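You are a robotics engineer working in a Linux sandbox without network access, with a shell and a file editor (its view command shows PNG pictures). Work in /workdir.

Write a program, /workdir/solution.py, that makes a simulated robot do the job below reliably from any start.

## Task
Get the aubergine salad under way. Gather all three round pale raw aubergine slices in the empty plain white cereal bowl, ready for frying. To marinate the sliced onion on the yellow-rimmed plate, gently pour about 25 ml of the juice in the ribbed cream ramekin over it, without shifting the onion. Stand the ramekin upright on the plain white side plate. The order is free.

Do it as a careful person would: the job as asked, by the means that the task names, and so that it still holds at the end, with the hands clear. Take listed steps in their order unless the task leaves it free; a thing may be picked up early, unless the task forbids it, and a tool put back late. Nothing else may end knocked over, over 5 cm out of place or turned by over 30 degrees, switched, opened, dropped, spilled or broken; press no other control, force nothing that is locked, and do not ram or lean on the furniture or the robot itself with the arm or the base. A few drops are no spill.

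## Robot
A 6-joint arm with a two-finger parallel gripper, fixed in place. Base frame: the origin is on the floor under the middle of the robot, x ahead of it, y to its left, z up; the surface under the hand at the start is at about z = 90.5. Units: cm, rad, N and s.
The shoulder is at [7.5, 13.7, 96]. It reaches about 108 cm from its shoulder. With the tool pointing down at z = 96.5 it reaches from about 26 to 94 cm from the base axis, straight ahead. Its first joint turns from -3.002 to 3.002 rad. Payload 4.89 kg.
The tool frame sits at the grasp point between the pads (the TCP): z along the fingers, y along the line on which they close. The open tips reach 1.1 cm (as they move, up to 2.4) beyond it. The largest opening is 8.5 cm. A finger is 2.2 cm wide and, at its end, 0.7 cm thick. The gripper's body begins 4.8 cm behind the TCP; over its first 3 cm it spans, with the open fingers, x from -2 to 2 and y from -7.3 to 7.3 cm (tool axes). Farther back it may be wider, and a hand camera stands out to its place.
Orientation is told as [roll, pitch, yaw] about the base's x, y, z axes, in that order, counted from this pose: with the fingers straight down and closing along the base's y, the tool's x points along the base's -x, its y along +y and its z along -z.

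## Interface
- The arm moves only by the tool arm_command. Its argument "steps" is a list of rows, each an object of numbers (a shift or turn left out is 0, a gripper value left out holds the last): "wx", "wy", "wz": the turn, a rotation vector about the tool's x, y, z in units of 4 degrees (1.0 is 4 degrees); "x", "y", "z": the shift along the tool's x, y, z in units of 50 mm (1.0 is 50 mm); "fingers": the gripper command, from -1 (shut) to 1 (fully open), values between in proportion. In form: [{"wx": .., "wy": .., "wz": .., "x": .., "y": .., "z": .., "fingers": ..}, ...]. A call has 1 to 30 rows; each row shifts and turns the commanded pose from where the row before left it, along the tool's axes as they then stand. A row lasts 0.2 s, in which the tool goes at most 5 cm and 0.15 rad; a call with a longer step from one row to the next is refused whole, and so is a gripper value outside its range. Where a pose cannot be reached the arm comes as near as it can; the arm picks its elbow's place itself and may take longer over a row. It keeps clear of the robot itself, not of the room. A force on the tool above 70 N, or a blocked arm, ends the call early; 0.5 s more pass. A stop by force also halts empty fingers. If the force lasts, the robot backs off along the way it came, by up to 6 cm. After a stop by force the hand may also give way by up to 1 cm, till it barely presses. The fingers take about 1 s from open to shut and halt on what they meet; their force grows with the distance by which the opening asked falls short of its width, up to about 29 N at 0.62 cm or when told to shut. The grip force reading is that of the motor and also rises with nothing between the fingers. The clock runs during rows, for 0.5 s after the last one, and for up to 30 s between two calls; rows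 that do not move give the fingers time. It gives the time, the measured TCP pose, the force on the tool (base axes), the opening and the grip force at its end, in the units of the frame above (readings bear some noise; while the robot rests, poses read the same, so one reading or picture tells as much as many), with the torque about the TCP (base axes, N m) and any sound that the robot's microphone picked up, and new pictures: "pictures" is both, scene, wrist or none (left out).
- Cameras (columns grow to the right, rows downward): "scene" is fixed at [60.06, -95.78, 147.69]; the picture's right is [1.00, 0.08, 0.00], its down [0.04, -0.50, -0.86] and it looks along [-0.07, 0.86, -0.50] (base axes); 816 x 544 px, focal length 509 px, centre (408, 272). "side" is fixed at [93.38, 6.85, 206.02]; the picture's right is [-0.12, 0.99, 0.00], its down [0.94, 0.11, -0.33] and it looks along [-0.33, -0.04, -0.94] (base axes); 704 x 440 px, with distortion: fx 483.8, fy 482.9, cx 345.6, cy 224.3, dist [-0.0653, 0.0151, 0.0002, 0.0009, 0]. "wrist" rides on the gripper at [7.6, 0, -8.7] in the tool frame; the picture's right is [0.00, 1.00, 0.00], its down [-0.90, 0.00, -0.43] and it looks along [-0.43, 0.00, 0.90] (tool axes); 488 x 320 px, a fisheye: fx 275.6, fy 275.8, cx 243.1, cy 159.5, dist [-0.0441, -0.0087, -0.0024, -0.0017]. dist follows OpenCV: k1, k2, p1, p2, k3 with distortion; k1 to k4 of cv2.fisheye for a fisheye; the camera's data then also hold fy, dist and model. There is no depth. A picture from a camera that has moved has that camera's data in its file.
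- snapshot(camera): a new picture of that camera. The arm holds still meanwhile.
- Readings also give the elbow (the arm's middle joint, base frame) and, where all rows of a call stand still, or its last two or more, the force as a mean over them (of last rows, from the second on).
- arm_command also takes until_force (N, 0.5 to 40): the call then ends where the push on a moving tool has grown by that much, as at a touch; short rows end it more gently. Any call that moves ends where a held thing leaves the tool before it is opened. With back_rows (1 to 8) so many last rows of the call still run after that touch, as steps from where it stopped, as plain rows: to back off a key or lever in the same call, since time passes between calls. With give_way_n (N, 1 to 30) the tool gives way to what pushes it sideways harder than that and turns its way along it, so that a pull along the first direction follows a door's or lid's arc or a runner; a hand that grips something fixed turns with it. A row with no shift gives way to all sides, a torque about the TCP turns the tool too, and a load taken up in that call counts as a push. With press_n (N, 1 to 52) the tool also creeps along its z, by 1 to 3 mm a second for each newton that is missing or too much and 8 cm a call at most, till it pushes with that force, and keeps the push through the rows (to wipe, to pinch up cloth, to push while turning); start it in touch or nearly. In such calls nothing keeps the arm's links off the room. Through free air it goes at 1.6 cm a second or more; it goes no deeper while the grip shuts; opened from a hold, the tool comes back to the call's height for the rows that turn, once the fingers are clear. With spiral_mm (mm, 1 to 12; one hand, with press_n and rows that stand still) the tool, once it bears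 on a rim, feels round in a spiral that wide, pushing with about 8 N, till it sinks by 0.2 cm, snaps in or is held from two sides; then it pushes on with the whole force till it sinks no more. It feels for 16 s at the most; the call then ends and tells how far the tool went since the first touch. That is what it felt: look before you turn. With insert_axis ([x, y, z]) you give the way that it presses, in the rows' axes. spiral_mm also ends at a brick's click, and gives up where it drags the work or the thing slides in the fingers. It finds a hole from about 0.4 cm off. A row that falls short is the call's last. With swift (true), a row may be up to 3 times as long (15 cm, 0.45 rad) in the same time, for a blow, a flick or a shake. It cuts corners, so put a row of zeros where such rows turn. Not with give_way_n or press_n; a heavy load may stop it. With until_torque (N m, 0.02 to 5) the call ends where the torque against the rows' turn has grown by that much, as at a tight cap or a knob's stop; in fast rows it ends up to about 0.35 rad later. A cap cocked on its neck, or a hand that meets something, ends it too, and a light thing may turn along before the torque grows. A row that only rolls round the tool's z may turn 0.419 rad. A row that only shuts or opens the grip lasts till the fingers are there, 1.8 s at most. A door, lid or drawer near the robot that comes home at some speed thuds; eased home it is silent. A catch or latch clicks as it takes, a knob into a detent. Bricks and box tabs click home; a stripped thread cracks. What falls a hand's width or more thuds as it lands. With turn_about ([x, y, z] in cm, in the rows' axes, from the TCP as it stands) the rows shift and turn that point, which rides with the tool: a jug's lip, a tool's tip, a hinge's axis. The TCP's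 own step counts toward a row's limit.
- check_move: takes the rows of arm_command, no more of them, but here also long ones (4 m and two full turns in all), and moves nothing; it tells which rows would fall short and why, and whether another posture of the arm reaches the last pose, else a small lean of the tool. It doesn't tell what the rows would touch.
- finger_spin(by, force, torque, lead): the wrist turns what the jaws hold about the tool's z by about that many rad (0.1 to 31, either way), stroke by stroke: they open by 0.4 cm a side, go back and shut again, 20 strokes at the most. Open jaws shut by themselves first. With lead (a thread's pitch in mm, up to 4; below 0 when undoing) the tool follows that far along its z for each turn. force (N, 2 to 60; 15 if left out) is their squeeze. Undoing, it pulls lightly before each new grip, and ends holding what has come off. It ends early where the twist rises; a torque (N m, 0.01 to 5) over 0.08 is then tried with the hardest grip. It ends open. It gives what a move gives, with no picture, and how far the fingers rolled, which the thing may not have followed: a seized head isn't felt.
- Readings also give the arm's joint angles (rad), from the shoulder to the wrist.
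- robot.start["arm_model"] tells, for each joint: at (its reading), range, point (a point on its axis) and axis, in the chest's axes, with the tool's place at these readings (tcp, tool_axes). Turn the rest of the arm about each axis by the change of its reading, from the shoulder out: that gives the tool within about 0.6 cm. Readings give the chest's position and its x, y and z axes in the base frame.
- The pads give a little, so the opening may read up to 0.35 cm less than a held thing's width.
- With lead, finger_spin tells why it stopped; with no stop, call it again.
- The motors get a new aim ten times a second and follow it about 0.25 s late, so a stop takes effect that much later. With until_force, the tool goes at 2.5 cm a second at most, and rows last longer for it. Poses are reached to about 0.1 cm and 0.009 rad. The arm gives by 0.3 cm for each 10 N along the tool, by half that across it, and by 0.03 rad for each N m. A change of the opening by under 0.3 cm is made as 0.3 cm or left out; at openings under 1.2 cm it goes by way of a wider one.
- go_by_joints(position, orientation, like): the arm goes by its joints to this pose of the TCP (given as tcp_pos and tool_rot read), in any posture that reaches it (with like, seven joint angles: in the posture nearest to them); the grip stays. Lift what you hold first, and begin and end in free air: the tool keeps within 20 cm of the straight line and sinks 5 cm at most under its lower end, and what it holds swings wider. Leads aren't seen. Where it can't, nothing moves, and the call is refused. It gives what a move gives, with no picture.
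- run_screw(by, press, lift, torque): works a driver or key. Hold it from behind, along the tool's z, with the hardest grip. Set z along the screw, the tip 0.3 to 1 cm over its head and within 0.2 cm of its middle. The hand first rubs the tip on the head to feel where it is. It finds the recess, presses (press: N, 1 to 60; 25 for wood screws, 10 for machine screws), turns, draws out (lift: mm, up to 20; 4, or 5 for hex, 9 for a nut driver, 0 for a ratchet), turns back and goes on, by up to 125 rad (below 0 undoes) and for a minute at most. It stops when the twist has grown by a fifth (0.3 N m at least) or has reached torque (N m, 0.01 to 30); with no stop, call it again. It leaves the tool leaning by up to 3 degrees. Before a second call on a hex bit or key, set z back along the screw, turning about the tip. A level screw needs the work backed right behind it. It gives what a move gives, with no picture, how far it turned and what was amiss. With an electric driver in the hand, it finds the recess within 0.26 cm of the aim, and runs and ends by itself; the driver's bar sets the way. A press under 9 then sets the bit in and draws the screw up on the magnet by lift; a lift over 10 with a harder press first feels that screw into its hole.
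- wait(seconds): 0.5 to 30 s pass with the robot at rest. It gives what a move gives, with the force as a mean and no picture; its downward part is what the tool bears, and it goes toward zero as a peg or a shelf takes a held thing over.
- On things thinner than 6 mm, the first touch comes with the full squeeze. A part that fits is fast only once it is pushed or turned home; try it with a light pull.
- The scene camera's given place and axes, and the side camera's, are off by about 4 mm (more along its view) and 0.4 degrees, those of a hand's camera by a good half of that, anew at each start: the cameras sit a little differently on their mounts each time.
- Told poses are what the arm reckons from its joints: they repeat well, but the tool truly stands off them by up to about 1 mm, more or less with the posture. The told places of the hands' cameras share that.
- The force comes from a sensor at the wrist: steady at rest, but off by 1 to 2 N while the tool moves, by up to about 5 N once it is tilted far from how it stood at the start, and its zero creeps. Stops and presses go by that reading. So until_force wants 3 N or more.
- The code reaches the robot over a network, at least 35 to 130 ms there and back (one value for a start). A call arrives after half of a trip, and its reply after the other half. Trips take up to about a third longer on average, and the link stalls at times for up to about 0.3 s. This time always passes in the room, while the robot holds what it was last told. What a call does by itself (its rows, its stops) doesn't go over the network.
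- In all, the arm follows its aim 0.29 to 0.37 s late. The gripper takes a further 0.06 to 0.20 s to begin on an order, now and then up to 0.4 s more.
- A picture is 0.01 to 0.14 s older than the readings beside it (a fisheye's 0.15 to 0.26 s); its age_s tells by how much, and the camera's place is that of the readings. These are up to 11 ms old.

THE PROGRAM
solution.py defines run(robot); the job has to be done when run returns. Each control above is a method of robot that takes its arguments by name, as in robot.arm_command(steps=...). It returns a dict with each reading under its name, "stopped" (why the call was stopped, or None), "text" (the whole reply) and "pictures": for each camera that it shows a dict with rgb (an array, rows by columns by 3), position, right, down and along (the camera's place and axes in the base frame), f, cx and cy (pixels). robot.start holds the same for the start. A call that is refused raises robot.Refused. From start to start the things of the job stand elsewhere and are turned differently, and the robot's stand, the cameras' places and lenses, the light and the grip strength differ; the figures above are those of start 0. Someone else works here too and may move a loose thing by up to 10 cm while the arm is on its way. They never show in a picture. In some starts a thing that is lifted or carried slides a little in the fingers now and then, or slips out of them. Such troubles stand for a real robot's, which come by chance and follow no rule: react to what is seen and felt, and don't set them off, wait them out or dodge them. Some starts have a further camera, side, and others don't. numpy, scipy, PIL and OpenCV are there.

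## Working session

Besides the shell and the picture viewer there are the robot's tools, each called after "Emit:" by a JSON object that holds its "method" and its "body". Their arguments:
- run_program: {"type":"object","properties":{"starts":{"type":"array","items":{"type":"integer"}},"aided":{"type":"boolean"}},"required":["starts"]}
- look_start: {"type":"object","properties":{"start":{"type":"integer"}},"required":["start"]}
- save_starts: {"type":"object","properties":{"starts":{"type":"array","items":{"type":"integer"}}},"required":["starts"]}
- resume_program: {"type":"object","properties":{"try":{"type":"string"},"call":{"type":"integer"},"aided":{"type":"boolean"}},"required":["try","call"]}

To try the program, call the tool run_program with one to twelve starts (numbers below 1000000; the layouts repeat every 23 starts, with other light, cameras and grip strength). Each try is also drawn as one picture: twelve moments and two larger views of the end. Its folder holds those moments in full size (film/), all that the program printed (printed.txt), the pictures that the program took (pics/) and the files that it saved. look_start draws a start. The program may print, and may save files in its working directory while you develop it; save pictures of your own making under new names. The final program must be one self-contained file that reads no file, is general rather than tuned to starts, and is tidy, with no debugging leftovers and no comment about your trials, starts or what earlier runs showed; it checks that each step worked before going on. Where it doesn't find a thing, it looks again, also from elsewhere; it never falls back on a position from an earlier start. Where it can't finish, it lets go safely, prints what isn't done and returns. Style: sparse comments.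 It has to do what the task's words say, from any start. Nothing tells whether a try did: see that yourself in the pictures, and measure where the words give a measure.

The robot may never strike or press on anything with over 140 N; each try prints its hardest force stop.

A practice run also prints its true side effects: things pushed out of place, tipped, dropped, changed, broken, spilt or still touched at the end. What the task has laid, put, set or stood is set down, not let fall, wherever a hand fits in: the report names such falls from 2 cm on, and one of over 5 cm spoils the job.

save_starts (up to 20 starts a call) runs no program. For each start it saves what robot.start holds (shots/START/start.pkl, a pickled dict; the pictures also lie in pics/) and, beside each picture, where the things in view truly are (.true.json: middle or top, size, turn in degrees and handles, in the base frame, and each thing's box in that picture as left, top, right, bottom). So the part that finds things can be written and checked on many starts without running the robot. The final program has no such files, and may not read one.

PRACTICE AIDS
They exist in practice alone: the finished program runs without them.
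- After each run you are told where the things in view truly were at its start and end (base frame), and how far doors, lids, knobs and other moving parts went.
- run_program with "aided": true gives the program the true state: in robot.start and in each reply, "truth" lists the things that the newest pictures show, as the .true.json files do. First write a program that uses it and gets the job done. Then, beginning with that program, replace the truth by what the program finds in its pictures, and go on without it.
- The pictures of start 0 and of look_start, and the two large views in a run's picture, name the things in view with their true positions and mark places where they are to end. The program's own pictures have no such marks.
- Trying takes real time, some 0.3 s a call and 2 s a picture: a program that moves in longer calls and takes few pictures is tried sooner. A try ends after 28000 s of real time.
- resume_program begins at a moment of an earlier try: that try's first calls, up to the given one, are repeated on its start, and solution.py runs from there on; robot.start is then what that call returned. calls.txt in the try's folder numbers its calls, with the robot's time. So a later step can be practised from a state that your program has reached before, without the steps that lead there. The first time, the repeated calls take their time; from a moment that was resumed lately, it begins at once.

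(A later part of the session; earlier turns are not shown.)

```bash
cd /workdir; ls; cat build.sh; wc -l src/*.py; cat src/a_head.py src/b_view.py
```

```text
build.sh
dev
pics
runs
shots
solution.py
src
start0
#!/bin/sh
cd /workdir
if [ "$1" = dev ]; then cat src/*.py dev/hook.py > solution.py; else cat src/*.py | grep -v '# DEV$' > solution.py; fi
python3 -c "import ast;ast.parse(open('solution.py').read())" && wc -l solution.py
   65 src/a_head.py
  128 src/b_view.py
   93 src/c_find.py
  122 src/d_cup.py
   86 src/e_arm.py
  451 src/f_job.py
  945 total
"""Aubergine slices into the bowl, 25 ml of juice over the onion, the ramekin onto the side plate."""
import copy
from collections import namedtuple

import cv2
import numpy as np
from scipy.ndimage import gaussian_filter1d, map_coordinates, maximum_filter
from scipy.optimize import brentq, least_squares
from scipy.spatial.transform import Rotation

DOWN = np.diag([-1.0, 1.0, -1.0])
UP = np.array([0.0, 0.0, 1.0])
COUNTER = 90.5
AREA = ((25.0, 105.0), (-70.0, 80.0))
OPEN = 8.5
PORTION = 25.0

Dish = namedtuple('Dish', 'radius height')
DISHES = {
    'ramekin': Dish(4.47, 4.6),
    'bowl': Dish(7.45, 6.8),
    'side plate': Dish(9.95, 2.0),
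    'onion plate': Dish(11.6, 2.6),
    'other dish': Dish(8.1, 4.6),
}
SLICE_COUNT = 3
SLICE_AXES = np.array([5.15, 4.13])
SLICE_THICKNESS = 0.6
Slice = namedtuple('Slice', 'xy yaw axes')


class Unfinished(Exception):
    """A step cannot be done."""


class Retry(Exception):
    """A grasp missed or the held thing is gone; the step starts over."""


def turn(axis, angle):
    return Rotation.from_rotvec(np.asarray(axis, float) * angle).as_matrix()


def unit(v):
    return v / (np.linalg.norm(v, axis=-1, keepdims=True) + 1e-12)


def at(xy, z):
    return np.array([xy[0], xy[1], z], float)


def gap(a, b):
    return float(np.hypot(a[0] - b[0], a[1] - b[1]))


def spokes(count):
    angle = np.arange(count) * 2 * np.pi / count
    return np.stack([np.cos(angle), np.sin(angle), np.zeros(count)], -1)


def tip_reach(opening):
    """How far the finger tips stand beyond the TCP; they swing on 5.75 cm links."""
    return np.sqrt(5.75 ** 2 - (3.7 - (OPEN - opening) / 2) ** 2) - 3.3


# ---------------------------------------------------------------- pictures

class View:
    """A wrist picture with its fisheye geometry and the part that the gripper leaves free."""

    def __init__(self, picture, tcp, rot, opening, eye_error=0.0):
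        self.picture, self.tcp, self.rot = picture, tcp, rot
        self.eye = np.asarray(picture['position'], float) + eye_error * rot[:, 2]
        self.axes = np.array([picture['right'], picture['down'], picture['along']], float)
        self.rgb = cv2.GaussianBlur(np.asarray(picture['rgb'], np.float32), (0, 0), 0.7)
        self.grey = self.rgb @ np.float32([0.5, 0.4, 0.1])
        self.log_grey = 70 * np.log(self.grey + 20)
        self.free = self._free_pixels(opening)

    def project(self, points):
        pic = self.picture
        x, y, z = np.moveaxis((np.asarray(points, float) - self.eye) @ self.axes.T, -1, 0)
        r = np.hypot(x, y) + 1e-9
        angle = np.minimum(np.arctan2(r, z), 1.3)
        scale = angle * np.polyval([*pic['dist'][::-1], 1.0], angle ** 2) / r
        return np.stack([pic['f'] * x * scale + pic['cx'], pic['fy'] * y * scale + pic['cy']], -1)

    def _free_pixels(self, opening):
        y, tip = opening / 2, tip_reach(opening)
        parts = [(1.1, [(y, tip), (y + 0.75, tip), (y + 0.75, tip - 3.8), (y, tip - 3.8)]),
                 (0.7, [(y + 0.7, tip - 0.3), (y + 1.4, tip - 2.4), (y + 1.4, tip - 4.4), (y, tip - 4.4)]),
                 (1.9, [(y + 0.1, tip - 4.3), (y + 1.3, tip - 4.3), (2.2, -7.8), (0, -7.8)]),
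                 (1.1, [(y + 1, tip - 4.7), (y + 3.1, tip - 4.8), (7, -7.5), (3, -7.5)]),
                 (3.0, [(0, -6.2), (4, -6.2), (4, -8), (0, -8)])]
        hand = np.zeros(self.grey.shape, np.uint8)
        for half, outline in parts:
            for side in (-1, 1):
                corners = np.array([(x, side * a, b) for x in (-half, half) for a, b in outline])
                pixels = self.project(self.tcp + corners @ self.rot.T)
                cv2.fillConvexPoly(hand, cv2.convexHull(np.int32(np.round(pixels))), 1)
        rows, cols = hand.shape
        v, u = np.indices(hand.shape)
        free = (np.hypot(u - cols / 2, v - rows / 2) < 0.54 * cols) & (u > 1) & (v > 1)
        return np.uint8(free & (u < cols - 2) & (v < rows - 2) & (cv2.dilate(hand, np.ones((11, 11))) == 0))

    def without(self, points):
        """The same view with a held thing, given by points of its hull, blanked out."""
        other = copy.copy(self)
        other.free = self.free.copy()
        hull = cv2.convexHull(np.int32(np.round(self.project(points))))
        cv2.fillConvexPoly(other.free, hull, 0)
        cv2.polylines(other.free, [hull], True, 0, 9)
        return other

    def sees(self, pixels):
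        return map_coordinates(self.free, [pixels[..., 1], pixels[..., 0]], order=0) > 0

    def colours(self, points):
        """The colours at those of the points that are in sight."""
        pixels = self.project(np.reshape(points, (-1, 3)))
        pixels = np.int32(np.round(pixels[self.sees(pixels)]))
        return self.rgb[pixels[:, 1], pixels[:, 0]]

    def edges(self, image, points, outward, reach):
        """Near each point, the best step from bright to dark along outward: pixel, normal, height."""
        pixels = self.project(points)
        along = self.project(points + 0.02 * outward[0]) - pixels
        normal = unit(along[:, ::-1] * [1, -1])
        normal *= np.sign(np.sum(normal * (self.project(points + 0.02 * outward[1]) - pixels), 1))[:, None]
        steps = np.arange(-reach - 2, reach + 2.1, 0.5)
        line = pixels[:, None] + steps[:, None] * normal[:, None]
        profile = map_coordinates(image, [line[..., 1], line[..., 0]], order=1, mode='nearest')
        fall = -gaussian_filter1d(profile, 1.5, axis=1, order=1, mode='nearest') * 2 * self.sees(line)
        best = 3 + np.argmax((fall * (1 - 0.4 * (steps / steps[-1]) ** 2))[:, 3:-3], 1)
        a, b, c = (fall[np.arange(len(best)), best + k] for k in (-1, 0, 1))
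        shift = np.clip(0.5 * (a - c) / np.minimum(a - 2 * b + c, -1e-6), -1, 1)
        found = pixels + (steps[best] + 0.5 * shift)[:, None] * normal
        return found, normal, np.where(self.sees(pixels) & (np.minimum(a, c) > 0), b, 0.0)


def ring_peaks(view, z, radius, area, count, sign=1):
    """Middles of bright discs (dark ones with sign -1) in the plane at height z, the best first."""
    cell, width = 0.25, 0.33
    xs, ys = (np.arange(low - radius, high + radius, cell) for low, high in area)
    x, y = np.meshgrid(xs, ys, indexing='ij')
    pixels = np.float32(view.project(np.stack([x, y, np.full_like(x, z)], -1)))
    seen = np.float32(view.sees(pixels))
    plan = cv2.GaussianBlur(cv2.remap(view.log_grey, pixels, None, cv2.INTER_LINEAR), (0, 0), 1.0)
    gx, gy = np.gradient(plan)
    weight = sign * seen / (np.hypot(gx, gy) + 4.0)
    k = np.arange(-int((radius + 1) / cell), int((radius + 1) / cell) + 1) * cell
    kx, ky = np.meshgrid(k, k, indexing='ij')
    r = np.hypot(kx, ky) + 1e-6
    ring = np.exp(-0.5 * ((r - radius) / width) ** 2)
    ring /= ring.sum()

    def spread(image, kernel):
        return cv2.filter2D(np.float32(image), -1, np.float32(kernel), borderType=cv2.BORDER_CONSTANT)

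    score = -spread(gx * weight, ring * kx / r) - spread(gy * weight, ring * ky / r)
    score /= np.maximum(spread(seen, ring), 0.6)
    i, j = np.nonzero((score == maximum_filter(score, int(2.5 / cell))) & (score > 0.2))
    order = np.argsort(-score[i, j])[:count]
    return [np.array([xs[i[n]], ys[j[n]]]) for n in order]


def fit_outline(view, shape, guess, slack, reaches):
    """Fits a level closed curve to edges; gives its values, the share in sight and the share on an edge."""
    values = np.array(guess, float)
    for reach in reaches:
        points = shape(values)
        tangent = unit(np.roll(points, -1, 0) - np.roll(points, 1, 0))
        image = view.grey if reach == reaches[-1] else view.log_grey
        found, normal, height = view.edges(image, points, (tangent, np.cross(tangent, UP)), reach)
        good = height > 4
        if good.sum() < 12:
            return values, 0.0, 0.0

        def misfit(v):
            return np.sum((view.project(shape(v)) - found) * normal, 1)

        values = least_squares(lambda v: np.r_[misfit(v)[good], (v - guess) / slack], values,
                               loss='cauchy', f_scale=max(0.7, reach / 4), max_nfev=20).x
    seen = view.sees(view.project(shape(values)))
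    return values, seen.mean(), np.sum(seen & good & (abs(misfit(values)) < 1.3)) / max(seen.sum(), 1)


def around(xy, reach):
    return (xy[0] - reach, xy[0] + reach), (xy[1] - reach, xy[1] + reach)


def ring_colours(view, xy, z, radii):
    return view.colours(at(xy, z) + np.multiply.outer(radii, spokes(48)))
```

```bash
cd /workdir; cat src/e_arm.py src/f_job.py
```

```text
# ---------------------------------------------------------------- moving

class Arm:
    def __init__(self, robot):
        self.robot = robot
        self.least_opening = None
        self.eye_error = 0.0
        self.note(robot.start)

    def note(self, reply):
        """Keeps the readings; while something is held, fingers that close in mean that it is gone."""
        self.tcp = np.array(reply['tcp_pos'], float)
        self.rot = Rotation.from_euler('xyz', reply['tool_rot']).as_matrix() @ DOWN
        self.opening, self.squeeze = reply['gripper_width'], reply['finger_force']
        if self.least_opening is not None and (self.opening < self.least_opening or self.squeeze < 0.8):
            self.least_opening = None
            raise Retry('it slipped out of the fingers')
        return reply.get('stopped')

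    def rows(self, poses):
        tcp, rot, rows = self.tcp, self.rot, []
        for next_tcp, next_rot in poses:
            shift = rot.T @ (next_tcp - tcp) / 5
            twist = Rotation.from_matrix(rot.T @ next_rot).as_rotvec() / np.radians(4)
            rows.append(dict(zip(('x', 'y', 'z', 'wx', 'wy', 'wz'), map(float, [*shift, *twist]))))
            tcp, rot = next_tcp, next_rot
        return rows

    def follow(self, poses, opening=None, **options):
        for first in range(0, len(poses), 30):
            rows = self.rows(poses[first:first + 30])
            if opening is not None:
                rows[0]['fingers'] = 2 * opening / OPEN - 1
            stopped = self.note(self.robot.arm_command(steps=rows, **options))
            if stopped:
                return stopped
        return None

    def line(self, tcp, rot, step, eased):
        twist = Rotation.from_matrix(self.rot.T @ rot).as_rotvec()
        length = max(np.linalg.norm(tcp - self.tcp) / step, np.linalg.norm(twist) / min(0.14, 0.05 * step), 1)
        share = np.linspace(0, 1, int(np.ceil(length * (1.5 if eased else 1))) + 1)[1:]
        if eased:
            share = share ** 2 * (3 - 2 * share)
        return [(self.tcp + s * (tcp - self.tcp), self.rot @ turn(twist, s)) for s in share]

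    def move(self, tcp, rot=None, step=4.8, opening=None):
        """A smooth straight move through free air, at most step cm a row."""
        rot = self.rot if rot is None else rot
        for _ in range(2):
            stopped = self.follow(self.line(tcp, rot, step, True), opening)
            if np.linalg.norm(self.tcp - tcp) < 1.0:
                return
        raise Unfinished(stopped or f'{np.round(tcp)} is out of reach')

    def lower(self, tcp, rot=None, step=0.5, force=5):
        """Goes slowly towards tcp and tells whether it met something."""
        poses = self.line(tcp, self.rot if rot is None else rot, step, False)
        return bool(self.follow(poses, until_force=force))

    def grip(self, opening):
        self.least_opening = None
        self.note(self.robot.arm_command(steps=[{'fingers': 2 * opening / OPEN - 1}, {'x': 0.0}, {'x': 0.0}]))

    def wait(self, seconds):
        self.note(self.robot.wait(seconds=seconds))

    def look(self):
        self.wait(0.5)
        picture = self.robot.snapshot(camera='wrist')['pictures']['wrist']
        return View(picture, self.tcp, self.rot, self.opening, self.eye_error)


def hand_points(tcp, rot, opening):
    y, tip = opening / 2, tip_reach(opening)
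    tiers = ((1.1, y + 0.75, tip), (1.1, y + 1.4, tip - 2.4), (2.0, y + 3.2, tip - 4.3), (2.0, 7.3, -4.8))
    return tcp + np.array([(x, share * span, z) for half, span, z in tiers for x in (-half, 0, half)
                           for share in np.linspace(-1, 1, 9)]) @ rot.T


def room(points, things):
    """The least gap between the points and things that are given as (middle, radius, height)."""
    return min((np.maximum(np.linalg.norm(points[:, :2] - xy, axis=1) - radius, points[:, 2] - COUNTER - height).min()
                for xy, radius, height in things), default=np.inf)


# ---------------------------------------------------------------- the job

LOOKOUTS = [(54, -25, 127), (54, 8, 127), (54, 40, 127)]
MORE_LOOKOUTS = [(45, 52, 118), (42, 22, 116), (42, -5, 116), (45, -40, 118), (68, -18, 118), (72, 6, 118),
                 (66, 32, 118)]
OVER_DISHES = COUNTER + DISHES['bowl'].height + 1.3
CUP_HEIGHT = DISHES['ramekin'].height
PLATE_FLOOR, BOWL_FLOOR = COUNTER + 0.5, COUNTER + 0.7
PINCH_OPENING = 2.4


class Cook:
    def __init__(self, robot):
        self.arm = Arm(robot)
        self.dishes, self.slices, self.misses = {}, [], []
        self.held = self.home = None
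        self.gathered = self.lost_over_bowl = 0
        self.cup = self.first_hold = None
        self.poured_ml = self.tilt_error = 0.0
        self.ml_before_pour = None

    # ------------------------------------------------------------ getting about

    def look(self):
        """A view without the held thing in it."""
        view = self.arm.look()
        if self.held == 'ramekin':
            self.follow_slide(view)
            return view.without(self.held_cup().hull())
        if self.held == 'slice':
            return view.without(view.tcp + view.rot[:, 2] * (tip_reach(self.arm.opening) - 0.5) + 2.8 * spokes(16))
        return view

    def travel(self, tcp, rot, opening=None):
        """Up, across above the tallest dish, and down."""
        arm = self.arm
        hang, step = {None: (4.0, 4.8), 'slice': (2.4, 3.0), 'ramekin': (5.3, 2.4)}[self.held]
        if gap(tcp, arm.tcp) > 2.5:
            height = OVER_DISHES + hang
            if arm.tcp[2] < height - 0.5:
                arm.move(at(arm.tcp, height), step=step / 2)
            if tcp[2] < height - 0.5:
                arm.move(at(tcp, height), rot, step, opening)
        arm.move(tcp, rot, step / 2 if gap(tcp, arm.tcp) < 2.5 else step, opening)

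    def survey(self, enough, near=None, at_least=1):
        """Looks over the counter, first round about near, until enough() holds."""
        spots = LOOKOUTS[::-1 if self.arm.tcp[1] > LOOKOUTS[1][1] else 1] + MORE_LOOKOUTS
        if near is not None:
            spots.insert(0, at(unit(near) * np.clip(np.hypot(*near) - 3, 40, 78), 115))
        quality, sightings = {}, []
        for count, spot in enumerate(spots, 1):
            if self.held == 'ramekin':
                self.travel(np.array(spot, float), self.cup_pose(UP, 0.0)[1])
            else:
                self.travel(np.array(spot, float), turn([0, 1, 0], 0.15) @ DOWN, None if self.held else OPEN)
            view = self.look()
            for kind in DISHES:
                found = find_dish(view, kind)
                if found and found[1] > quality.get(kind, 0):
                    self.dishes[kind], quality[kind] = found
            sightings += [(gap(seen.xy, view.eye), seen) for seen in find_slices(view)]
            self.slices = []
            for _, seen in sorted(sightings, key=lambda sighting: sighting[0]):
                in_dish = any(gap(seen.xy, xy) < DISHES[kind].radius - 1 for kind, xy in self.dishes.items())
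                if not in_dish and all(gap(seen.xy, other.xy) > 3.5 for other in self.slices):
                    self.slices.append(seen)
            print('  survey', self.dishes, [s.xy for s in self.slices])  # DEV
            if count >= at_least and enough():
                return True
        return False

    def spot(self, view, kind):
        """Takes that dish's place from a close view; tells how far it is from where it was believed to be."""
        before = self.dishes[kind]
        if kind == 'ramekin':
            cup = find_cup(view, before)
            found = cup and [cup.top[:2]]
        else:
            found = find_dish(view, kind, before)
        print('  spot', kind, before, found)  # DEV
        if not found:
            return np.inf
        self.dishes[kind] = found[0]
        return gap(found[0], before)

    def place_of(self, kind, lost=False):
        near = self.dishes.pop(kind) if lost else None
        if kind not in self.dishes and not self.survey(lambda: kind in self.dishes, near):
            raise Unfinished(f'the {kind} is nowhere to be seen')
        return self.dishes[kind]

    def hover(self, kind, pose, opening=None):
        """Goes to pose(middle of that dish) and follows the dish until a look from there agrees."""
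        off = 0.0
        for _ in range(6):
            self.travel(*pose(self.place_of(kind, lost=off == np.inf)), opening)
            view = self.look()
            off = self.spot(view, kind)
            if off < 1.2:
                return view
        raise Unfinished(f'the {kind} cannot be made out from close by')

    def roomy_yaw(self, place, opening, liked, aim):
        """The turn of the hand, near the liked one, that leaves the fingers room beside the things round aim."""
        things = [(xy, *DISHES[kind]) for kind, xy in self.dishes.items()]
        things += [(other.xy, SLICE_AXES[0] / 2, SLICE_THICKNESS) for other in self.slices]
        things = [thing for thing in things if gap(thing[0], aim) > 3]
        yaws = np.r_[np.clip(np.arctan(np.tan(liked)), -1.55, 1.55), np.linspace(-1.55, 1.55, 37)]
        gaps = np.array([room(hand_points(place(yaw), turn(UP, yaw) @ DOWN, opening), things) for yaw in yaws])
        best = np.argmax(np.minimum(gaps, 1.4) - 0.6 * abs(np.sin(yaws - liked)) - 0.01 * abs(yaws))
        if gaps[best] < 0.2:
            raise Retry('there is no room for the fingers')
        return yaws[best]

    def back_off(self):
        """Rises with empty fingers, opened no wider than is needed to leave what lies between them."""
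        arm = self.arm
        self.held = self.cup = arm.least_opening = None
        if arm.tcp[2] < OVER_DISHES + 3:
            arm.grip(np.clip(arm.opening + 0.5, PINCH_OPENING, OPEN))
            arm.move(at(arm.tcp, OVER_DISHES + 5), step=2.0)

    # ------------------------------------------------------------ slices

    def misses_at(self, seen):
        return sum(gap(seen.xy, xy) < 2 for xy in self.misses)

    def all_slices_known(self):
        return self.gathered + sum(self.misses_at(seen) < 2 for seen in self.slices) >= SLICE_COUNT

    def slice_grip(self, target):
        """Across the slice's narrow side if there is room, and turned another way after a miss."""
        liked = target.yaw + (0.0, 0.0, 0.4, -0.4, 1.57)[self.misses_at(target) % 5]
        yaw = self.roomy_yaw(lambda _: at(target.xy, COUNTER + 2.2), 6.0, liked, target.xy)
        width = np.hypot(*(SLICE_AXES * [np.sin(yaw - target.yaw), np.cos(yaw - target.yaw)]))
        return turn(UP, yaw) @ DOWN, width

    def refind(self, view, target, reach):
        found = find_slices(view, around(target.xy, reach), in_sight=0.6)
        if not found:
            raise Retry('it is not where it was')
        return min(found, key=lambda seen: gap(seen.xy, target.xy))

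    def take_slice(self, target):
        arm = self.arm
        for _ in range(4):
            rot, width = self.slice_grip(target)
            self.travel(at(target.xy, OVER_DISHES + 5), rot, width + 1.5)
            view, before = self.look(), target
            target = self.refind(view, target, 12)
            if gap(target.xy, before.xy) < 1.5:
                break
        self.slices = [other for other in self.slices if gap(other.xy, target.xy) > 3]
        for kind in [kind for kind, xy in self.dishes.items() if gap(xy, target.xy) < DISHES[kind].radius + 12]:
            self.spot(view, kind)
        rot, width = self.slice_grip(target)
        arm.move(at(target.xy, OVER_DISHES + 2.5), rot, 3.0, width + 1.5)
        if arm.lower(at(target.xy, COUNTER + tip_reach(width + 1.5) + 1.4), rot):
            raise Retry('something is in the way of the fingers')
        target = self.refind(self.look(), target, 3)
        if gap(target.xy, arm.tcp) > 1.0:
            raise Retry('it is not between the fingers')
        arm.move(at(target.xy, arm.tcp[2]), rot, 0.5)
        if arm.lower(at(target.xy, COUNTER + tip_reach(width) + 0.1), rot, 0.15, 4):
            raise Retry('the fingers met something')
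        for asked in (width - 0.4, width - 0.7):
            arm.grip(asked)
            if arm.squeeze > 1.8:
                break
        else:
            raise Retry('the fingers closed on nothing')
        self.held, self.home, arm.least_opening = 'slice', arm.tcp, asked - 0.2
        arm.move(arm.tcp + 2 * UP, step=0.6)

    def lay_slice(self):
        arm = self.arm
        rot, lowest = arm.rot, BOWL_FLOOR + tip_reach(arm.opening)
        for _ in range(4):
            self.hover('bowl', lambda xy: (at(xy, OVER_DISHES + 2.6), rot))
            middle = self.dishes['bowl']
            arm.move(at(middle, arm.tcp[2]), rot, 1.0)
            if not arm.lower(at(middle, lowest + SLICE_THICKNESS * self.gathered + 0.9), rot, force=4):
                arm.lower(at(middle, lowest - 0.3), rot, 0.08, 3)
            if arm.tcp[2] < lowest + 3:
                break
            arm.move(at(arm.tcp, OVER_DISHES + 2.6), step=1.0)
        else:
            raise Unfinished('the way into the bowl is blocked')
        arm.move(arm.tcp + 0.15 * UP)
        arm.grip(arm.opening + 0.9)
        self.held, laid = None, arm.tcp - tip_reach(arm.opening) * UP
        arm.move(at(laid, OVER_DISHES + 5), step=2.0)
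        view = self.look()
        bowl = self.place_of('bowl', lost=self.spot(view, 'bowl') == np.inf)
        flesh = yellowness(ring_colours(view, laid, laid[2] + 0.4, [0.4, 0.8, 1.2]))
        china = yellowness(ring_colours(view, laid, COUNTER + 4.5, [5.0, 5.5]))
        print('  laid', laid, bowl, flesh, china)  # DEV
        if gap(laid, bowl) > 4 or flesh < china + 0.03:
            self.lost_over_bowl += 1
            raise Retry('it does not show in the bowl')

    def gather_slices(self):
        for _ in range(5 * SLICE_COUNT):
            if self.gathered >= SLICE_COUNT:
                return
            if not self.slices:
                self.survey(self.all_slices_known)
            if not self.slices:
                break
            order = [(self.misses_at(seen), gap(seen.xy, self.arm.tcp)) for seen in self.slices]
            target = self.slices.pop(order.index(min(order)))
            try:
                self.take_slice(target)
                self.lay_slice()
                self.gathered += 1
            except Retry as why:
                print(f'A slice: {why}; looking again.')
                self.misses.append(target.xy)
                if self.held and 'bowl' in self.dishes and gap(self.arm.tcp, self.dishes['bowl']) < 12:
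                    self.lost_over_bowl += 1
                self.back_off()
                self.survey(self.all_slices_known, self.arm.tcp[:2])
        if self.slices or self.gathered + self.lost_over_bowl < SLICE_COUNT:
            raise Unfinished(f'only {self.gathered} of them were laid in')
        print('A slice was lost over the bowl, and none is left on the counter.')

    # ------------------------------------------------------------ ramekin

    def held_cup(self):
        return self.cup.moved(self.arm.rot, self.arm.tcp)

    def keep_in_hand(self, cup):
        self.cup = cup.moved(self.arm.rot.T, -self.arm.rot.T @ self.arm.tcp)

    def hold(self):
        """How much of the ramekin's wall is between the fingers."""
        return tip_reach(self.arm.opening) - self.cup.top[2] - Cup.WALL * self.cup.axis[1]

    def follow_slide(self, view):
        slide = slide_of(view, self.held_cup())
        print('  slide', round(slide, 2), 'hold', round(self.hold(), 2))  # DEV
        if slide > 0.33:
            self.cup.top[2] += slide

    def cup_pose(self, top, tilt):
        """The tool's pose that has the held ramekin's mouth at top and tips it away from the fingers."""
        axis = DOWN @ self.cup.axis
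        rot = turn([1, 0, 0], tilt) @ turn(unit(np.cross(axis, UP)), np.arccos(np.clip(axis[2], -1, 1))) @ DOWN
        return top - rot @ self.cup.top, rot

    def take_ramekin(self):
        """Pinches the ramekin's wall, with the finger tips above the juice."""
        arm = self.arm

        def over_wall(xy, z):
            def place(yaw, height=COUNTER + CUP_HEIGHT):
                return at(xy, height) + turn(UP, yaw)[:, 1] * Cup.WALL

            yaw = self.roomy_yaw(place, PINCH_OPENING, 0.0, xy)
            return place(yaw, z), turn(UP, yaw) @ DOWN

        self.hover('ramekin', lambda xy: over_wall(xy, OVER_DISHES + 4), PINCH_OPENING)
        xy = self.dishes['ramekin']
        on_plate = gap(xy, self.dishes.get('side plate', (0, 0))) < 6
        rim = (PLATE_FLOOR if on_plate else COUNTER) + CUP_HEIGHT
        above, rot = over_wall(xy, rim + tip_reach(PINCH_OPENING) + 0.8)
        arm.move(at(above, OVER_DISHES + 2.5), rot, 2.0)
        if arm.lower(above, rot):
            raise Retry('something is in the way of the fingers')
        cup = find_cup(self.look(), xy)
        if cup is None:
            raise Retry('it is not where it was')
        print('  standing', cup.top, np.degrees(cup.axis)[:2], round(cup.depth, 3))  # DEV
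        self.dishes['ramekin'] = cup.top[:2]
        wall = cup.top + rot[:, 1] * Cup.WALL
        if gap(wall, arm.tcp) > 1.2:
            raise Retry('it is not under the fingers')
        # The rim's known height tells how far the camera is off along the fingers.
        arm.eye_error = np.clip(arm.eye_error + cup.top[2] - rim, -0.9, 0.9)
        arm.move(at(wall, arm.tcp[2]), rot, 0.5)
        if arm.lower(at(wall, rim - np.clip(cup.depth - 0.35, 1.3, 2.5) + tip_reach(0.6)), rot, 0.3, 4):
            raise Retry('the fingers met something')
        arm.grip(0.0)
        if not 0.25 < arm.opening < 1.0:
            raise Retry('the fingers did not close on the wall')
        self.keep_in_hand(Cup(at(cup.top, rim), UP, cup.depth))
        self.cup.top[1] = -Cup.WALL
        self.held, self.home, arm.least_opening = 'ramekin', self.held_cup().top, 0.2
        self.first_hold = self.hold()
        del self.dishes['ramekin']
        arm.move(arm.tcp + 1.8 * UP, step=0.4)

    def set_down(self, floor):
        """Lowers the ramekin, level, till it stands on a floor at that height, and lets go; False if blocked."""
        arm = self.arm
        top = at(self.held_cup().top, floor + CUP_HEIGHT)
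        if self.held_cup().top[2] > top[2] + 1.4:
            arm.lower(*self.cup_pose(top + 1.2 * UP, 0.0), 0.3, 4)
        for _ in range(3):
            if not arm.lower(*self.cup_pose(top - 1.0 * UP, 0.0), 0.09, 3.5):
                raise Unfinished('nothing bears the ramekin there')
            self.look()
            print('  touch', self.held_cup().top[2] - top[2])  # DEV
            if self.held_cup().top[2] < top[2] + 0.45:
                break
        else:
            arm.move(arm.tcp + 2 * UP, step=0.5)
            return False
        self.dishes['ramekin'] = self.held_cup().top[:2]
        arm.grip(PINCH_OPENING)
        self.held = self.cup = None
        arm.move(at(arm.tcp, OVER_DISHES + 4), step=1.0)
        return True

    def with_ramekin(self, step):
        for _ in range(8):
            try:
                if self.held != 'ramekin':
                    self.take_ramekin()
                return step()
            except Retry as why:
                print(f'The ramekin: {why}; looking again.')
                if self.held == 'ramekin':
                    self.dishes['ramekin'] = self.held_cup().top[:2]
                self.back_off()
        raise Unfinished('the ramekin cannot be kept hold of')

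    def measure_juice(self):
        """The juice in the held ramekin, read against the dark counter where it was picked up."""
        for height in (1.8, 3.0, 5.0):
            self.travel(*self.cup_pose(self.home + height * UP, 0.0))
            self.arm.wait(0.8)
            view = self.arm.look()
            self.follow_slide(view)
            known = self.held_cup()
            fits = [fit_cup(view, Cup(known.top, known.axis, known.depth + more), 0.5, 0.1) for more in (0.0, 0.5)]
            cup, hits = max(fits, key=lambda fit: fit[1].sum())
            print('  measure', view.rot.T @ (cup.top - view.tcp), np.degrees(view.rot.T @ cup.axis)[:2], round(cup.depth, 3), hits, juice_ml(cup.depth, cup.lean()))  # DEV
            if hits.min() > 0.5:
                self.keep_in_hand(cup)
                return juice_ml(cup.depth, cup.lean())
        raise Unfinished("the juice's level cannot be read")

    def pour_pose(self, plate, tilt):
        """The lip stays over the onion and comes down as far as the ramekin's foot allows."""
        lip = at(plate, COUNTER + 4.4 + CUP_HEIGHT * np.cos(tilt)) + [-1.0, 0.5, 0.0]
        return self.cup_pose(lip + Cup.RIM * turn([1, 0, 0], tilt)[:, 1], tilt)

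    def tip(self, plate, tilt, degrees_a_row):
        now = self.held_cup().tilt()
        rows = 1 + int(abs(np.degrees(tilt - now)) / degrees_a_row)
        stopped = self.arm.follow([self.pour_pose(plate, t) for t in np.linspace(now, tilt, rows + 1)[1:]])
        if stopped:
            raise Unfinished(stopped)

    def pour(self, left_ml, amount):
        """Tips briskly to short of where the juice runs, then slowly on; gives the tilt, or None if it broke off."""
        begin, end = (brim_tilt(ml) + self.tilt_error for ml in (left_ml, left_ml - amount))
        self.hover('onion plate', lambda xy: self.pour_pose(xy, 0.0))
        plate, reached = self.dishes['onion plate'], None
        for tilt, pace in ((begin - 0.06, 2.0), ((begin + end) / 2 - 0.01, 0.4), (end, 0.4)):
            if self.hold() < 1.05 or gap(self.dishes['onion plate'], plate) > 2:
                break
            self.ml_before_pour = left_ml
            self.tip(plate, tilt, pace)
            self.spot(self.look(), 'onion plate')
        else:
            self.arm.wait(6.0)
            reached = self.held_cup().tilt()
        self.tip(plate, 0.0, 2.0)
        return reached

    def pour_portion(self):
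        """Pours a little short, reads the level, and tops up with the tilt corrected by what came out."""
        tilt = None
        for _ in range(10):
            left = self.measure_juice()
            if self.ml_before_pour is not None:
                self.poured_ml += self.ml_before_pour - left
                self.ml_before_pour = None
            if tilt is not None:
                self.tilt_error += np.clip(tilt - brim_tilt(left) - self.tilt_error, -0.08, 0.08)
                print('  poured', self.poured_ml, 'tilt', np.degrees(tilt), 'error', np.degrees(self.tilt_error))  # DEV
                tilt = None
            if self.hold() < self.first_hold - 0.45 and self.set_down(COUNTER):
                print('The ramekin slid in the fingers; taking it anew.')
                self.take_ramekin()
            elif self.poured_ml < PORTION - 2.5:
                tilt = self.pour(left, PORTION - self.poured_ml - (1.5 if self.poured_ml < 10 else 0.5))
            else:
                break
        if abs(self.poured_ml - PORTION) > 0.25 * PORTION:
            raise Unfinished(f'{self.poured_ml:.0f} ml were poured')

    def stand_on_plate(self):
        for _ in range(4):
            self.hover('side plate', lambda xy: self.cup_pose(at(xy, COUNTER + CUP_HEIGHT + 4.0), 0.0))
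            plate = self.dishes['side plate']
            self.arm.lower(*self.cup_pose(at(plate, PLATE_FLOOR + CUP_HEIGHT + 1.3), 0.0), 0.3, 4)
            if self.spot(self.look(), 'side plate') < 1.5 and self.set_down(PLATE_FLOOR):
                break
        else:
            raise Unfinished('the way down to the plate is blocked')
        view = self.look()
        cup = find_cup(view, self.dishes['ramekin'])
        if cup is None:
            raise Unfinished('it is not seen to stand upright there')
        self.spot(view.without(cup.hull()), 'side plate')
        print('  placed', cup.top, np.degrees(cup.lean()), self.dishes['side plate'])  # DEV
        if gap(cup.top, self.dishes['side plate']) > 3:
            raise Retry('it is off the middle of the plate')

    def let_go(self):
        """Puts back whatever is held and rises."""
        arm = self.arm
        try:
            if self.held == 'ramekin':
                top = self.held_cup().top
                arm.move(*self.cup_pose(at(top, max(top[2], OVER_DISHES + CUP_HEIGHT)), 0.0), 1.0)
                self.travel(*self.cup_pose(self.home + 2 * UP, 0.0))
                if not self.set_down(self.home[2] - CUP_HEIGHT):
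                    arm.lower(arm.tcp - 4 * UP, step=0.1, force=3.5)
            elif self.held == 'slice':
                self.travel(self.home + 2 * UP, arm.rot)
                arm.lower(self.home, step=0.2)
        except (Retry, Unfinished, arm.robot.Refused) as why:
            print(f'Putting it back failed: {why}.')
        self.back_off()


def run(robot):
    cook = Cook(robot)
    needed = {'ramekin', 'bowl', 'side plate', 'onion plate'}
    steps = [
        ('the counter is not looked over',
         lambda: cook.survey(lambda: needed <= set(cook.dishes) and cook.all_slices_known(), at_least=len(LOOKOUTS))),
        ('the slices are not all in the bowl', cook.gather_slices),
        ('the onion has not had its juice', lambda: cook.with_ramekin(cook.pour_portion)),
        ('the ramekin is not on the side plate', lambda: cook.with_ramekin(cook.stand_on_plate)),
        ('the hand is not drawn back', lambda: cook.travel(np.array(LOOKOUTS[0], float), DOWN, OPEN)),
    ]
    for lack, step in steps:
        try:
            step()
        except (Unfinished, robot.Refused) as why:
            print(f'Not done: {lack} ({why}).')
            cook.let_go()
    print(f'{cook.gathered} slices laid in the bowl, {cook.poured_ml:.1f} ml of juice poured.')
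```

```bash
cd /workdir; cat src/c_find.py src/d_cup.py
```

```text
def yellowness(colours):
    red, green, blue = np.median(colours, 0)
    return (red + green - 2 * blue) / 2 / max((red + green + blue) / 3, 1.0)


def looks_like(view, kind, xy):
    """Tells the dishes apart by the brightness, evenness and colour of their middle, flank and brim."""
    radius, height = DISHES[kind]
    middle, flank, brim, rim = (ring_colours(view, xy, COUNTER + height, np.linspace(a, b, 5) * radius)
                                for a, b in ((0, 0.45), (0.5, 0.7), (0.78, 0.88), (0.92, 0.96)))
    if min(len(flank), len(brim), len(rim)) < 20:
        return False
    white = max(np.percentile(part.mean(1), 85) for part in (flank, brim, rim))

    def light(part):
        return np.median(part.mean(1)) / white

    def even(part):
        low, high = np.percentile(part.mean(1), [15, 85])
        return low / max(high, 1.0)

    yellow_brim = yellowness(brim) - yellowness(flank) > 0.07
    plain = light(flank) + even(flank) - abs(yellowness(flank))
    if kind == 'ramekin':
        if len(middle) < 20:
            return False
        red, green, _ = np.median(middle, 0)
        return light(middle) < 0.68 and even(middle) > 0.5 and red < 1.17 * green
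    if kind == 'bowl':
        return plain > 1.0 and light(brim) > 0.55 and abs(yellowness(flank)) < 0.3
    if kind == 'side plate':
        return light(flank) > 0.72 and even(flank) > 0.6 and not yellow_brim and abs(yellowness(flank)) < 0.3
    if kind == 'onion plate':
        return light(brim) > 0.65 and yellow_brim
    return plain < 0.9


def find_dish(view, kind, near=None):
    """The middle of that dish's rim and how well it shows, or None; near is where it was seen last."""
    radius, height = DISHES[kind]
    area, in_sight = (AREA, 0.7) if near is None else (around(near, 12), 0.2)
    z = COUNTER + height - 0.1
    best = None
    for xy in ring_peaks(view, z, radius, area, 4):
        distance = np.linalg.norm(at(xy, z) - view.eye)
        rim = (radius + 0.002 * distance) * spokes(90)
        values, seen, sharp = fit_outline(view, lambda v: v + rim, at(xy, z), np.array([3, 3, 0.02 * distance]),
                                          (np.clip(round(300 / distance), 6, 18), 5, 3))
        misfit = abs(values[2] - z) / (0.8 + 0.035 * (view.eye[2] - z))
        if seen < in_sight or sharp < (0.65 if kind == 'ramekin' else 0.8) or misfit > 1:
            continue
        quality = seen * sharp * (1 - 0.3 * misfit) * ((view.eye[2] - z) / distance) ** 2
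        if looks_like(view, kind, values) and (best is None or quality > best[1]):
            best = values[:2], quality
    return best


def oval(values, z, count=48):
    angle = np.arange(count) * 2 * np.pi / count
    radius = values[2] + values[3] * np.cos(2 * angle) + values[4] * np.sin(2 * angle)
    return at(values, z) + radius[:, None] * spokes(count)


def find_slices(view, area=AREA, in_sight=0.8):
    """Pale, sharply edged ovals of a slice's size on the dark counter."""
    radius, z = SLICE_AXES.sum() / 4, COUNTER + SLICE_THICKNESS
    found = []
    for xy in ring_peaks(view, z, radius, area, 14):
        inside = ring_colours(view, xy, z, np.linspace(0.2, 1.4, 4))
        outside = ring_colours(view, xy, z, [3.2, 3.5])
        if len(inside) < 60 or len(outside) < 25:
            continue
        low, usual, high = np.percentile(inside.mean(1), [10, 40, 90])
        ground = np.median(outside.mean(1))
        if low < 0.55 * high or ground > 0.58 * usual or not -0.08 < yellowness(inside) < 0.5:
            continue
        distance = np.linalg.norm(at(xy, z) - view.eye)
        values, seen, sharp = fit_outline(view, lambda v: oval(v, z), [*xy, radius, 0, 0],
                                          np.array([2, 2, 0.5, 0.5, 0.5]), (max(4, round(190 / distance)), 3))
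        stretch = np.hypot(values[3], values[4])
        sized = abs(values[2] / radius - 1) < 0.08 + 0.7 / (view.eye[2] - z)
        if seen < in_sight or sharp < 0.8 or not sized or not 0.1 < stretch < 0.4:
            continue
        blur = 0.012 * distance
        inner, outer = (view.colours(oval(values + [0, 0, step, 0, 0], z)).mean(1) for step in (-blur, blur))
        if min(len(inner), len(outer)) < 12 or np.median(inner) - np.median(outer) < 0.6 * (low - ground):
            continue
        if all(gap(values, other.xy) > 2 for other in found):
            found.append(Slice(values[:2], np.arctan2(values[4], values[3]) / 2,
                               2 * (values[2] + np.array([stretch, -stretch]))))
    return found


# ---------------------------------------------------------------- the ramekin and its juice

class Cup:
    """The ramekin as a body of revolution: top is the middle of its mouth, axis points up out of it.

    depth is how far below the mouth the juice's level plane crosses the axis.
    """
    RIM, BEAD = 4.31, 0.22
    FOOT, FOOT_DEPTH, FOOT_ROUND = 4.0, 4.46, 0.3
    BORE, TAPER = 4.09, 0.1
    FLOOR = 3.8
    WALL = 4.15

    def __init__(self, top, axis=UP, depth=2.4):
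        self.top, self.axis, self.depth = np.array(top, float), unit(np.array(axis, float)), depth

    def moved(self, rot, shift):
        return Cup(rot @ self.top + shift, rot @ self.axis, self.depth)

    def lean(self):
        return np.arccos(np.clip(self.axis[2], -1, 1))

    def tilt(self):
        return np.arctan2(-self.axis[1], self.axis[2])

    def radials(self, count):
        first = unit(np.cross([0.0, 1.0, 0.0], self.axis))
        return spokes(count)[:, :2] @ np.array([first, np.cross(self.axis, first)])

    def hull(self):
        out = self.radials(24)
        return np.concatenate([self.top + (self.RIM + self.BEAD) * out,
                               self.top - DISHES['ramekin'].height * self.axis + self.WALL * out])

    def _outline(self, eye, out, radius, depth, rounding, side):
        """Where the line of sight grazes a rounded ring, on its outer (1) or inner (-1) side."""
        core = self.top + radius * out - depth * self.axis
        sight = core - eye
        normal = side * unit(np.sum(sight * out, 1)[:, None] * self.axis - (sight @ self.axis)[:, None] * out)
        return core + rounding * normal, normal

    def curves(self, eye, count=120):
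        """Outer rim, inner rim, foot and shore line: points, tangents, the way to the dark side, visibility."""
        out = self.radials(count)
        level = self.top[2] - self.depth * self.axis[2]
        down = (self.top[2] + self.BORE * out[:, 2] - level) / (self.axis[2] + self.TAPER * out[:, 2])
        shore = self.top + (self.BORE - self.TAPER * down)[:, None] * out - down[:, None] * self.axis
        outer, outer_dark = self._outline(eye, out, self.RIM, self.BEAD, self.BEAD, 1)
        inner, inner_dark = self._outline(eye, out, self.RIM, self.BEAD, self.BEAD, -1)
        foot, foot_dark = self._outline(eye, out, self.FOOT, self.FOOT_DEPTH, self.FOOT_ROUND, 1)
        facing = np.sum(unit(eye - outer) * (out - self.TAPER * self.axis), 1)
        behind = inner + (inner - eye) * ((level - inner[:, 2]) / (inner[:, 2] - eye[2]))[:, None]
        through = shore + (eye - shore) * (down / ((eye - shore) @ self.axis))[:, None]
        return (np.concatenate([outer, inner, foot, shore]), np.tile(np.cross(self.axis, out), (4, 1)),
                np.concatenate([outer_dark, inner_dark, foot_dark, -out]),
                np.array([facing < -0.04,
                          np.linalg.norm(behind - self.top + self.depth * self.axis, axis=1) < 3.6,
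                          facing > 0.12,
                          np.linalg.norm(through - self.top, axis=1) < 3.85]))


def fit_cup(view, guess, shift, lean, reaches=(10, 5, 3), sink=1.0):
    """Fits place, lean and juice level; gives the cup and, for each curve, the share found on an edge."""
    across = guess.radials(4)[:2]
    slack = np.array([shift, shift, shift, lean, lean, sink])

    def cup(v):
        return Cup(guess.top + v[:3], guess.axis + v[3:5] @ across, guess.depth + v[5])

    values = np.zeros(6)
    for reach in reaches:
        points, tangent, dark, visible = cup(values).curves(view.eye)
        found, normal, height = view.edges(view.grey, points, (tangent, dark), reach)
        visible = visible.ravel() & view.sees(view.project(points))
        weight = np.clip((height - 2) / 6, 0, 1) * visible

        def misfit(v):
            return np.sum((view.project(cup(v).curves(view.eye)[0]) - found) * normal, 1)

        values = least_squares(lambda v: np.r_[misfit(v) * weight, v / slack], values, loss='cauchy',
                               f_scale=max(0.5, reach / 5), x_scale=[1, 1, 1, 0.2, 0.2, 1], max_nfev=15).x
    hits = ((abs(misfit(values)) < 1.2) & (weight > 0)).reshape(4, -1).sum(1)
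    return cup(values), hits / np.maximum(visible.reshape(4, -1).sum(1), 8)


def find_cup(view, near):
    """The upright ramekin in a close view, or None; on a white plate it shows by its dark juice."""
    radius, height = DISHES['ramekin']
    rim, area = COUNTER + height + 0.2, around(near, 12)
    for xy in ring_peaks(view, rim, radius, area, 2) + ring_peaks(view, rim - 2, 3.7, area, 2, -1) + [near]:
        cup, (outer, _, _, shore) = fit_cup(view, Cup(at(xy, rim), depth=2.6), 0.7, 0.04, (14, 7, 4, 3))
        if min(outer, shore) > 0.6 and abs(cup.top[2] - rim) < 1.3 and cup.lean() < 0.15 and 0.6 < cup.depth < 3.9:
            return cup
    return None


def slide_of(view, cup):
    """How far the held ramekin has slid along the fingers, going by the edges of its rim and foot."""
    slides = np.arange(-0.4, 2.2, 0.05)
    scores = []
    for slide in slides:
        points, _, dark, visible = cup.moved(np.eye(3), slide * view.rot[:, 2]).curves(view.eye)
        inside, outside = (view.project(points + side * dark).reshape(4, -1, 2)[:3] for side in (-0.09, 0.09))
        bright, dim = (map_coordinates(view.grey, [p[..., 1], p[..., 0]], order=1) + 5 for p in (inside, outside))
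        use = visible[:3] & view.sees(inside) & view.sees(outside)
        contrast = np.clip((bright - dim) / (bright + dim), 0, 0.3) * use
        scores.append(contrast.sum(1) / np.maximum(use.sum(1), 8) @ [0.5, 1.5, 1.0])
    return slides[np.argmax(scores)]


def juice_ml(depth, lean):
    down = (np.arange(200) + 0.5) * Cup.FLOOR / 200
    radius = Cup.BORE - Cup.TAPER * down
    dry = np.clip((depth - down) / max(np.tan(lean), 0.01) / radius, -1, 1)
    return np.mean(radius ** 2 * (np.arccos(dry) - dry * np.sqrt(1 - dry ** 2))) * Cup.FLOOR


def brim_tilt(ml):
    """The tilt at which so much juice just stays in; it stands about half a mm over the lip."""
    return brentq(lambda tilt: juice_ml(Cup.WALL * np.tan(tilt) - 0.05 / np.cos(tilt), tilt) - max(ml, 1.0), 0.0, 1.5)
```

```bash
cd /workdir; cat dev/x2.py dev/v.py dev/hook.py; head -c 600 dev/layouts.py
```

```text
def _run(robot):
    cook = Cook(robot)
    arm = cook.arm
    for t in robot.start['truth']:
        kind = {'ramekin': 'ramekin', 'yellow-rimmed plate': 'onion plate', 'cereal bowl': 'bowl', 'side plate': 'side plate'}.get(t['name'])
        if kind:
            cook.dishes[kind] = np.array(t['centre'][:2])
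    layout = int(np.argmin([gap(cook.dishes['ramekin'], xy) for xy in LAYOUTS]))
    name, pace, off, high, hold = VARIANTS[layout % len(VARIANTS)]

    def pour_pose(plate, tilt):
        foot = at(plate + off, COUNTER + high + 0.3 + (4.5 - high) * max(0.0, 1 - tilt / 0.45))
        return cook.cup_pose(foot + turn([1, 0, 0], tilt) @ [0.0, Cup.FOOT, Cup.FOOT_DEPTH], tilt)
    cook.pour_pose = pour_pose

    def job():
        left = cook.measure_juice()
        eye = cook.cup_pose(at(cook.dishes['onion plate'] + [-2, -15], 106), 0.0)
        cook.travel(*eye)
        cook.spot(cook.look(), 'onion plate')
        plate = cook.dishes['onion plate']
        cook.travel(*cook.pour_pose(plate, 0.0))
        begin, end = brim_tilt(left), brim_tilt(left - 25)
        cook.tip(plate, begin - 0.09, 2.0)
        cook.look()
        cook.tip(plate, begin - 0.04, 0.4)
        cook.tip(plate, end, pace)
        arm.wait(hold)
        cook.tip(plate, 0.0, 2.5)
        cook.travel(*eye)
        cook.look()
        print(name, 'plate', plate, 'had', round(left, 1), 'poured', round(left - cook.measure_juice(), 1))
    cook.with_ramekin(job)
VARIANTS = [('E.1', 0.1, (-0.9, -5.8), 3.0, 2), ('C.1', 0.1, (-2.4, -5.5), 3.0, 2), ('B.1', 0.1, (-4.0, -4.5), 3.0, 2), ('A.06', 0.06, (-2.5, -4.8), 3.1, 2)]


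# ---- development logging
import pickle as _pickle, traceback as _tb, sys as _sys
np.set_printoptions(linewidth=200, precision=2, suppress=True)
_LOG = []
_TRACE = []
_print = print


def print(*a):
    line = ' '.join(str(x) for x in a)
    _TRACE.append(line)
    if not line.startswith(('#', '  ')):
        _print(line)


class _Spy:
    def __init__(s, robot):
        s.r, s.start, s.Refused, s.last, s.n = robot, robot.start, robot.Refused, robot.start, 0

    def __getattr__(s, name):
        def call(**k):
            r = getattr(s.r, name)(**k)
            s.n += 1
            who = '>'.join(f.name for f in _tb.extract_stack()[:-1] if f.name in vars(Cook) and f.name not in ('with_ramekin', 'gather_slices'))
            if name == 'snapshot':
                _LOG.append(dict(tag=who.replace('>look', '').split('>')[-1], who=who, cam=k['camera'], pic=r['pictures'][k['camera']],
                                 state={a: b for a, b in s.last.items() if a != 'pictures'}, truth=r.get('truth'), call=s.n))
                print(f'#{s.n} pic {len(_LOG) - 1} {who}')
            elif name == 'check_move':
                print(f'#{s.n} check', r)
            else:
                s.last = r
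                odd = 'reach' in r['text'] or r['stopped']
                if name != 'wait' or odd:
                    print(f"#{s.n} t{r['time_s']} {who} n{len(k.get('steps', []))} p{r['tcp_pos']} r{r['tool_rot']} F{r['force']} w{r['gripper_width']} g{r['finger_force']}",
                          ('STOP ' + str(r['stopped'])[:150]) if r['stopped'] else '', r['text'][:200] if 'reach' in r['text'] else '')
                if 'sound' in r['text'] or 'heard' in r['text']:
                    print('   TEXT', r['text'].replace('\n', ' | ')[:600])
            return r
        return call


_run = run


def run(robot):
    try:
        _run(_Spy(robot))
    finally:
        _pickle.dump(_LOG, open('log.pkl', 'wb'))
        open('trace.txt', 'w').write('\n'.join(_TRACE) + '\n')
LAYOUTS = [[58.5, 21.8], [43.1, 4.1], [63.3, -6.8], [45.0, 0.4], [55.4, 2.2], [57.3, -0.1], [58.5, 0.2], [52.0, 9.2], [59.2, -1.6], [45.3, 5.8], [47.2, -19.2], [43.9, 1.3], [69.3, -9.2], [50.3, -0.2], [51.3, 3.5], [63.2, -7.4], [56.9, 13.3], [68.5, 9.0], [52.5, -6.0], [45.2, 11.5], [43.7, 1.0], [46.4, 9.4], [49.8, -5.7]]
```

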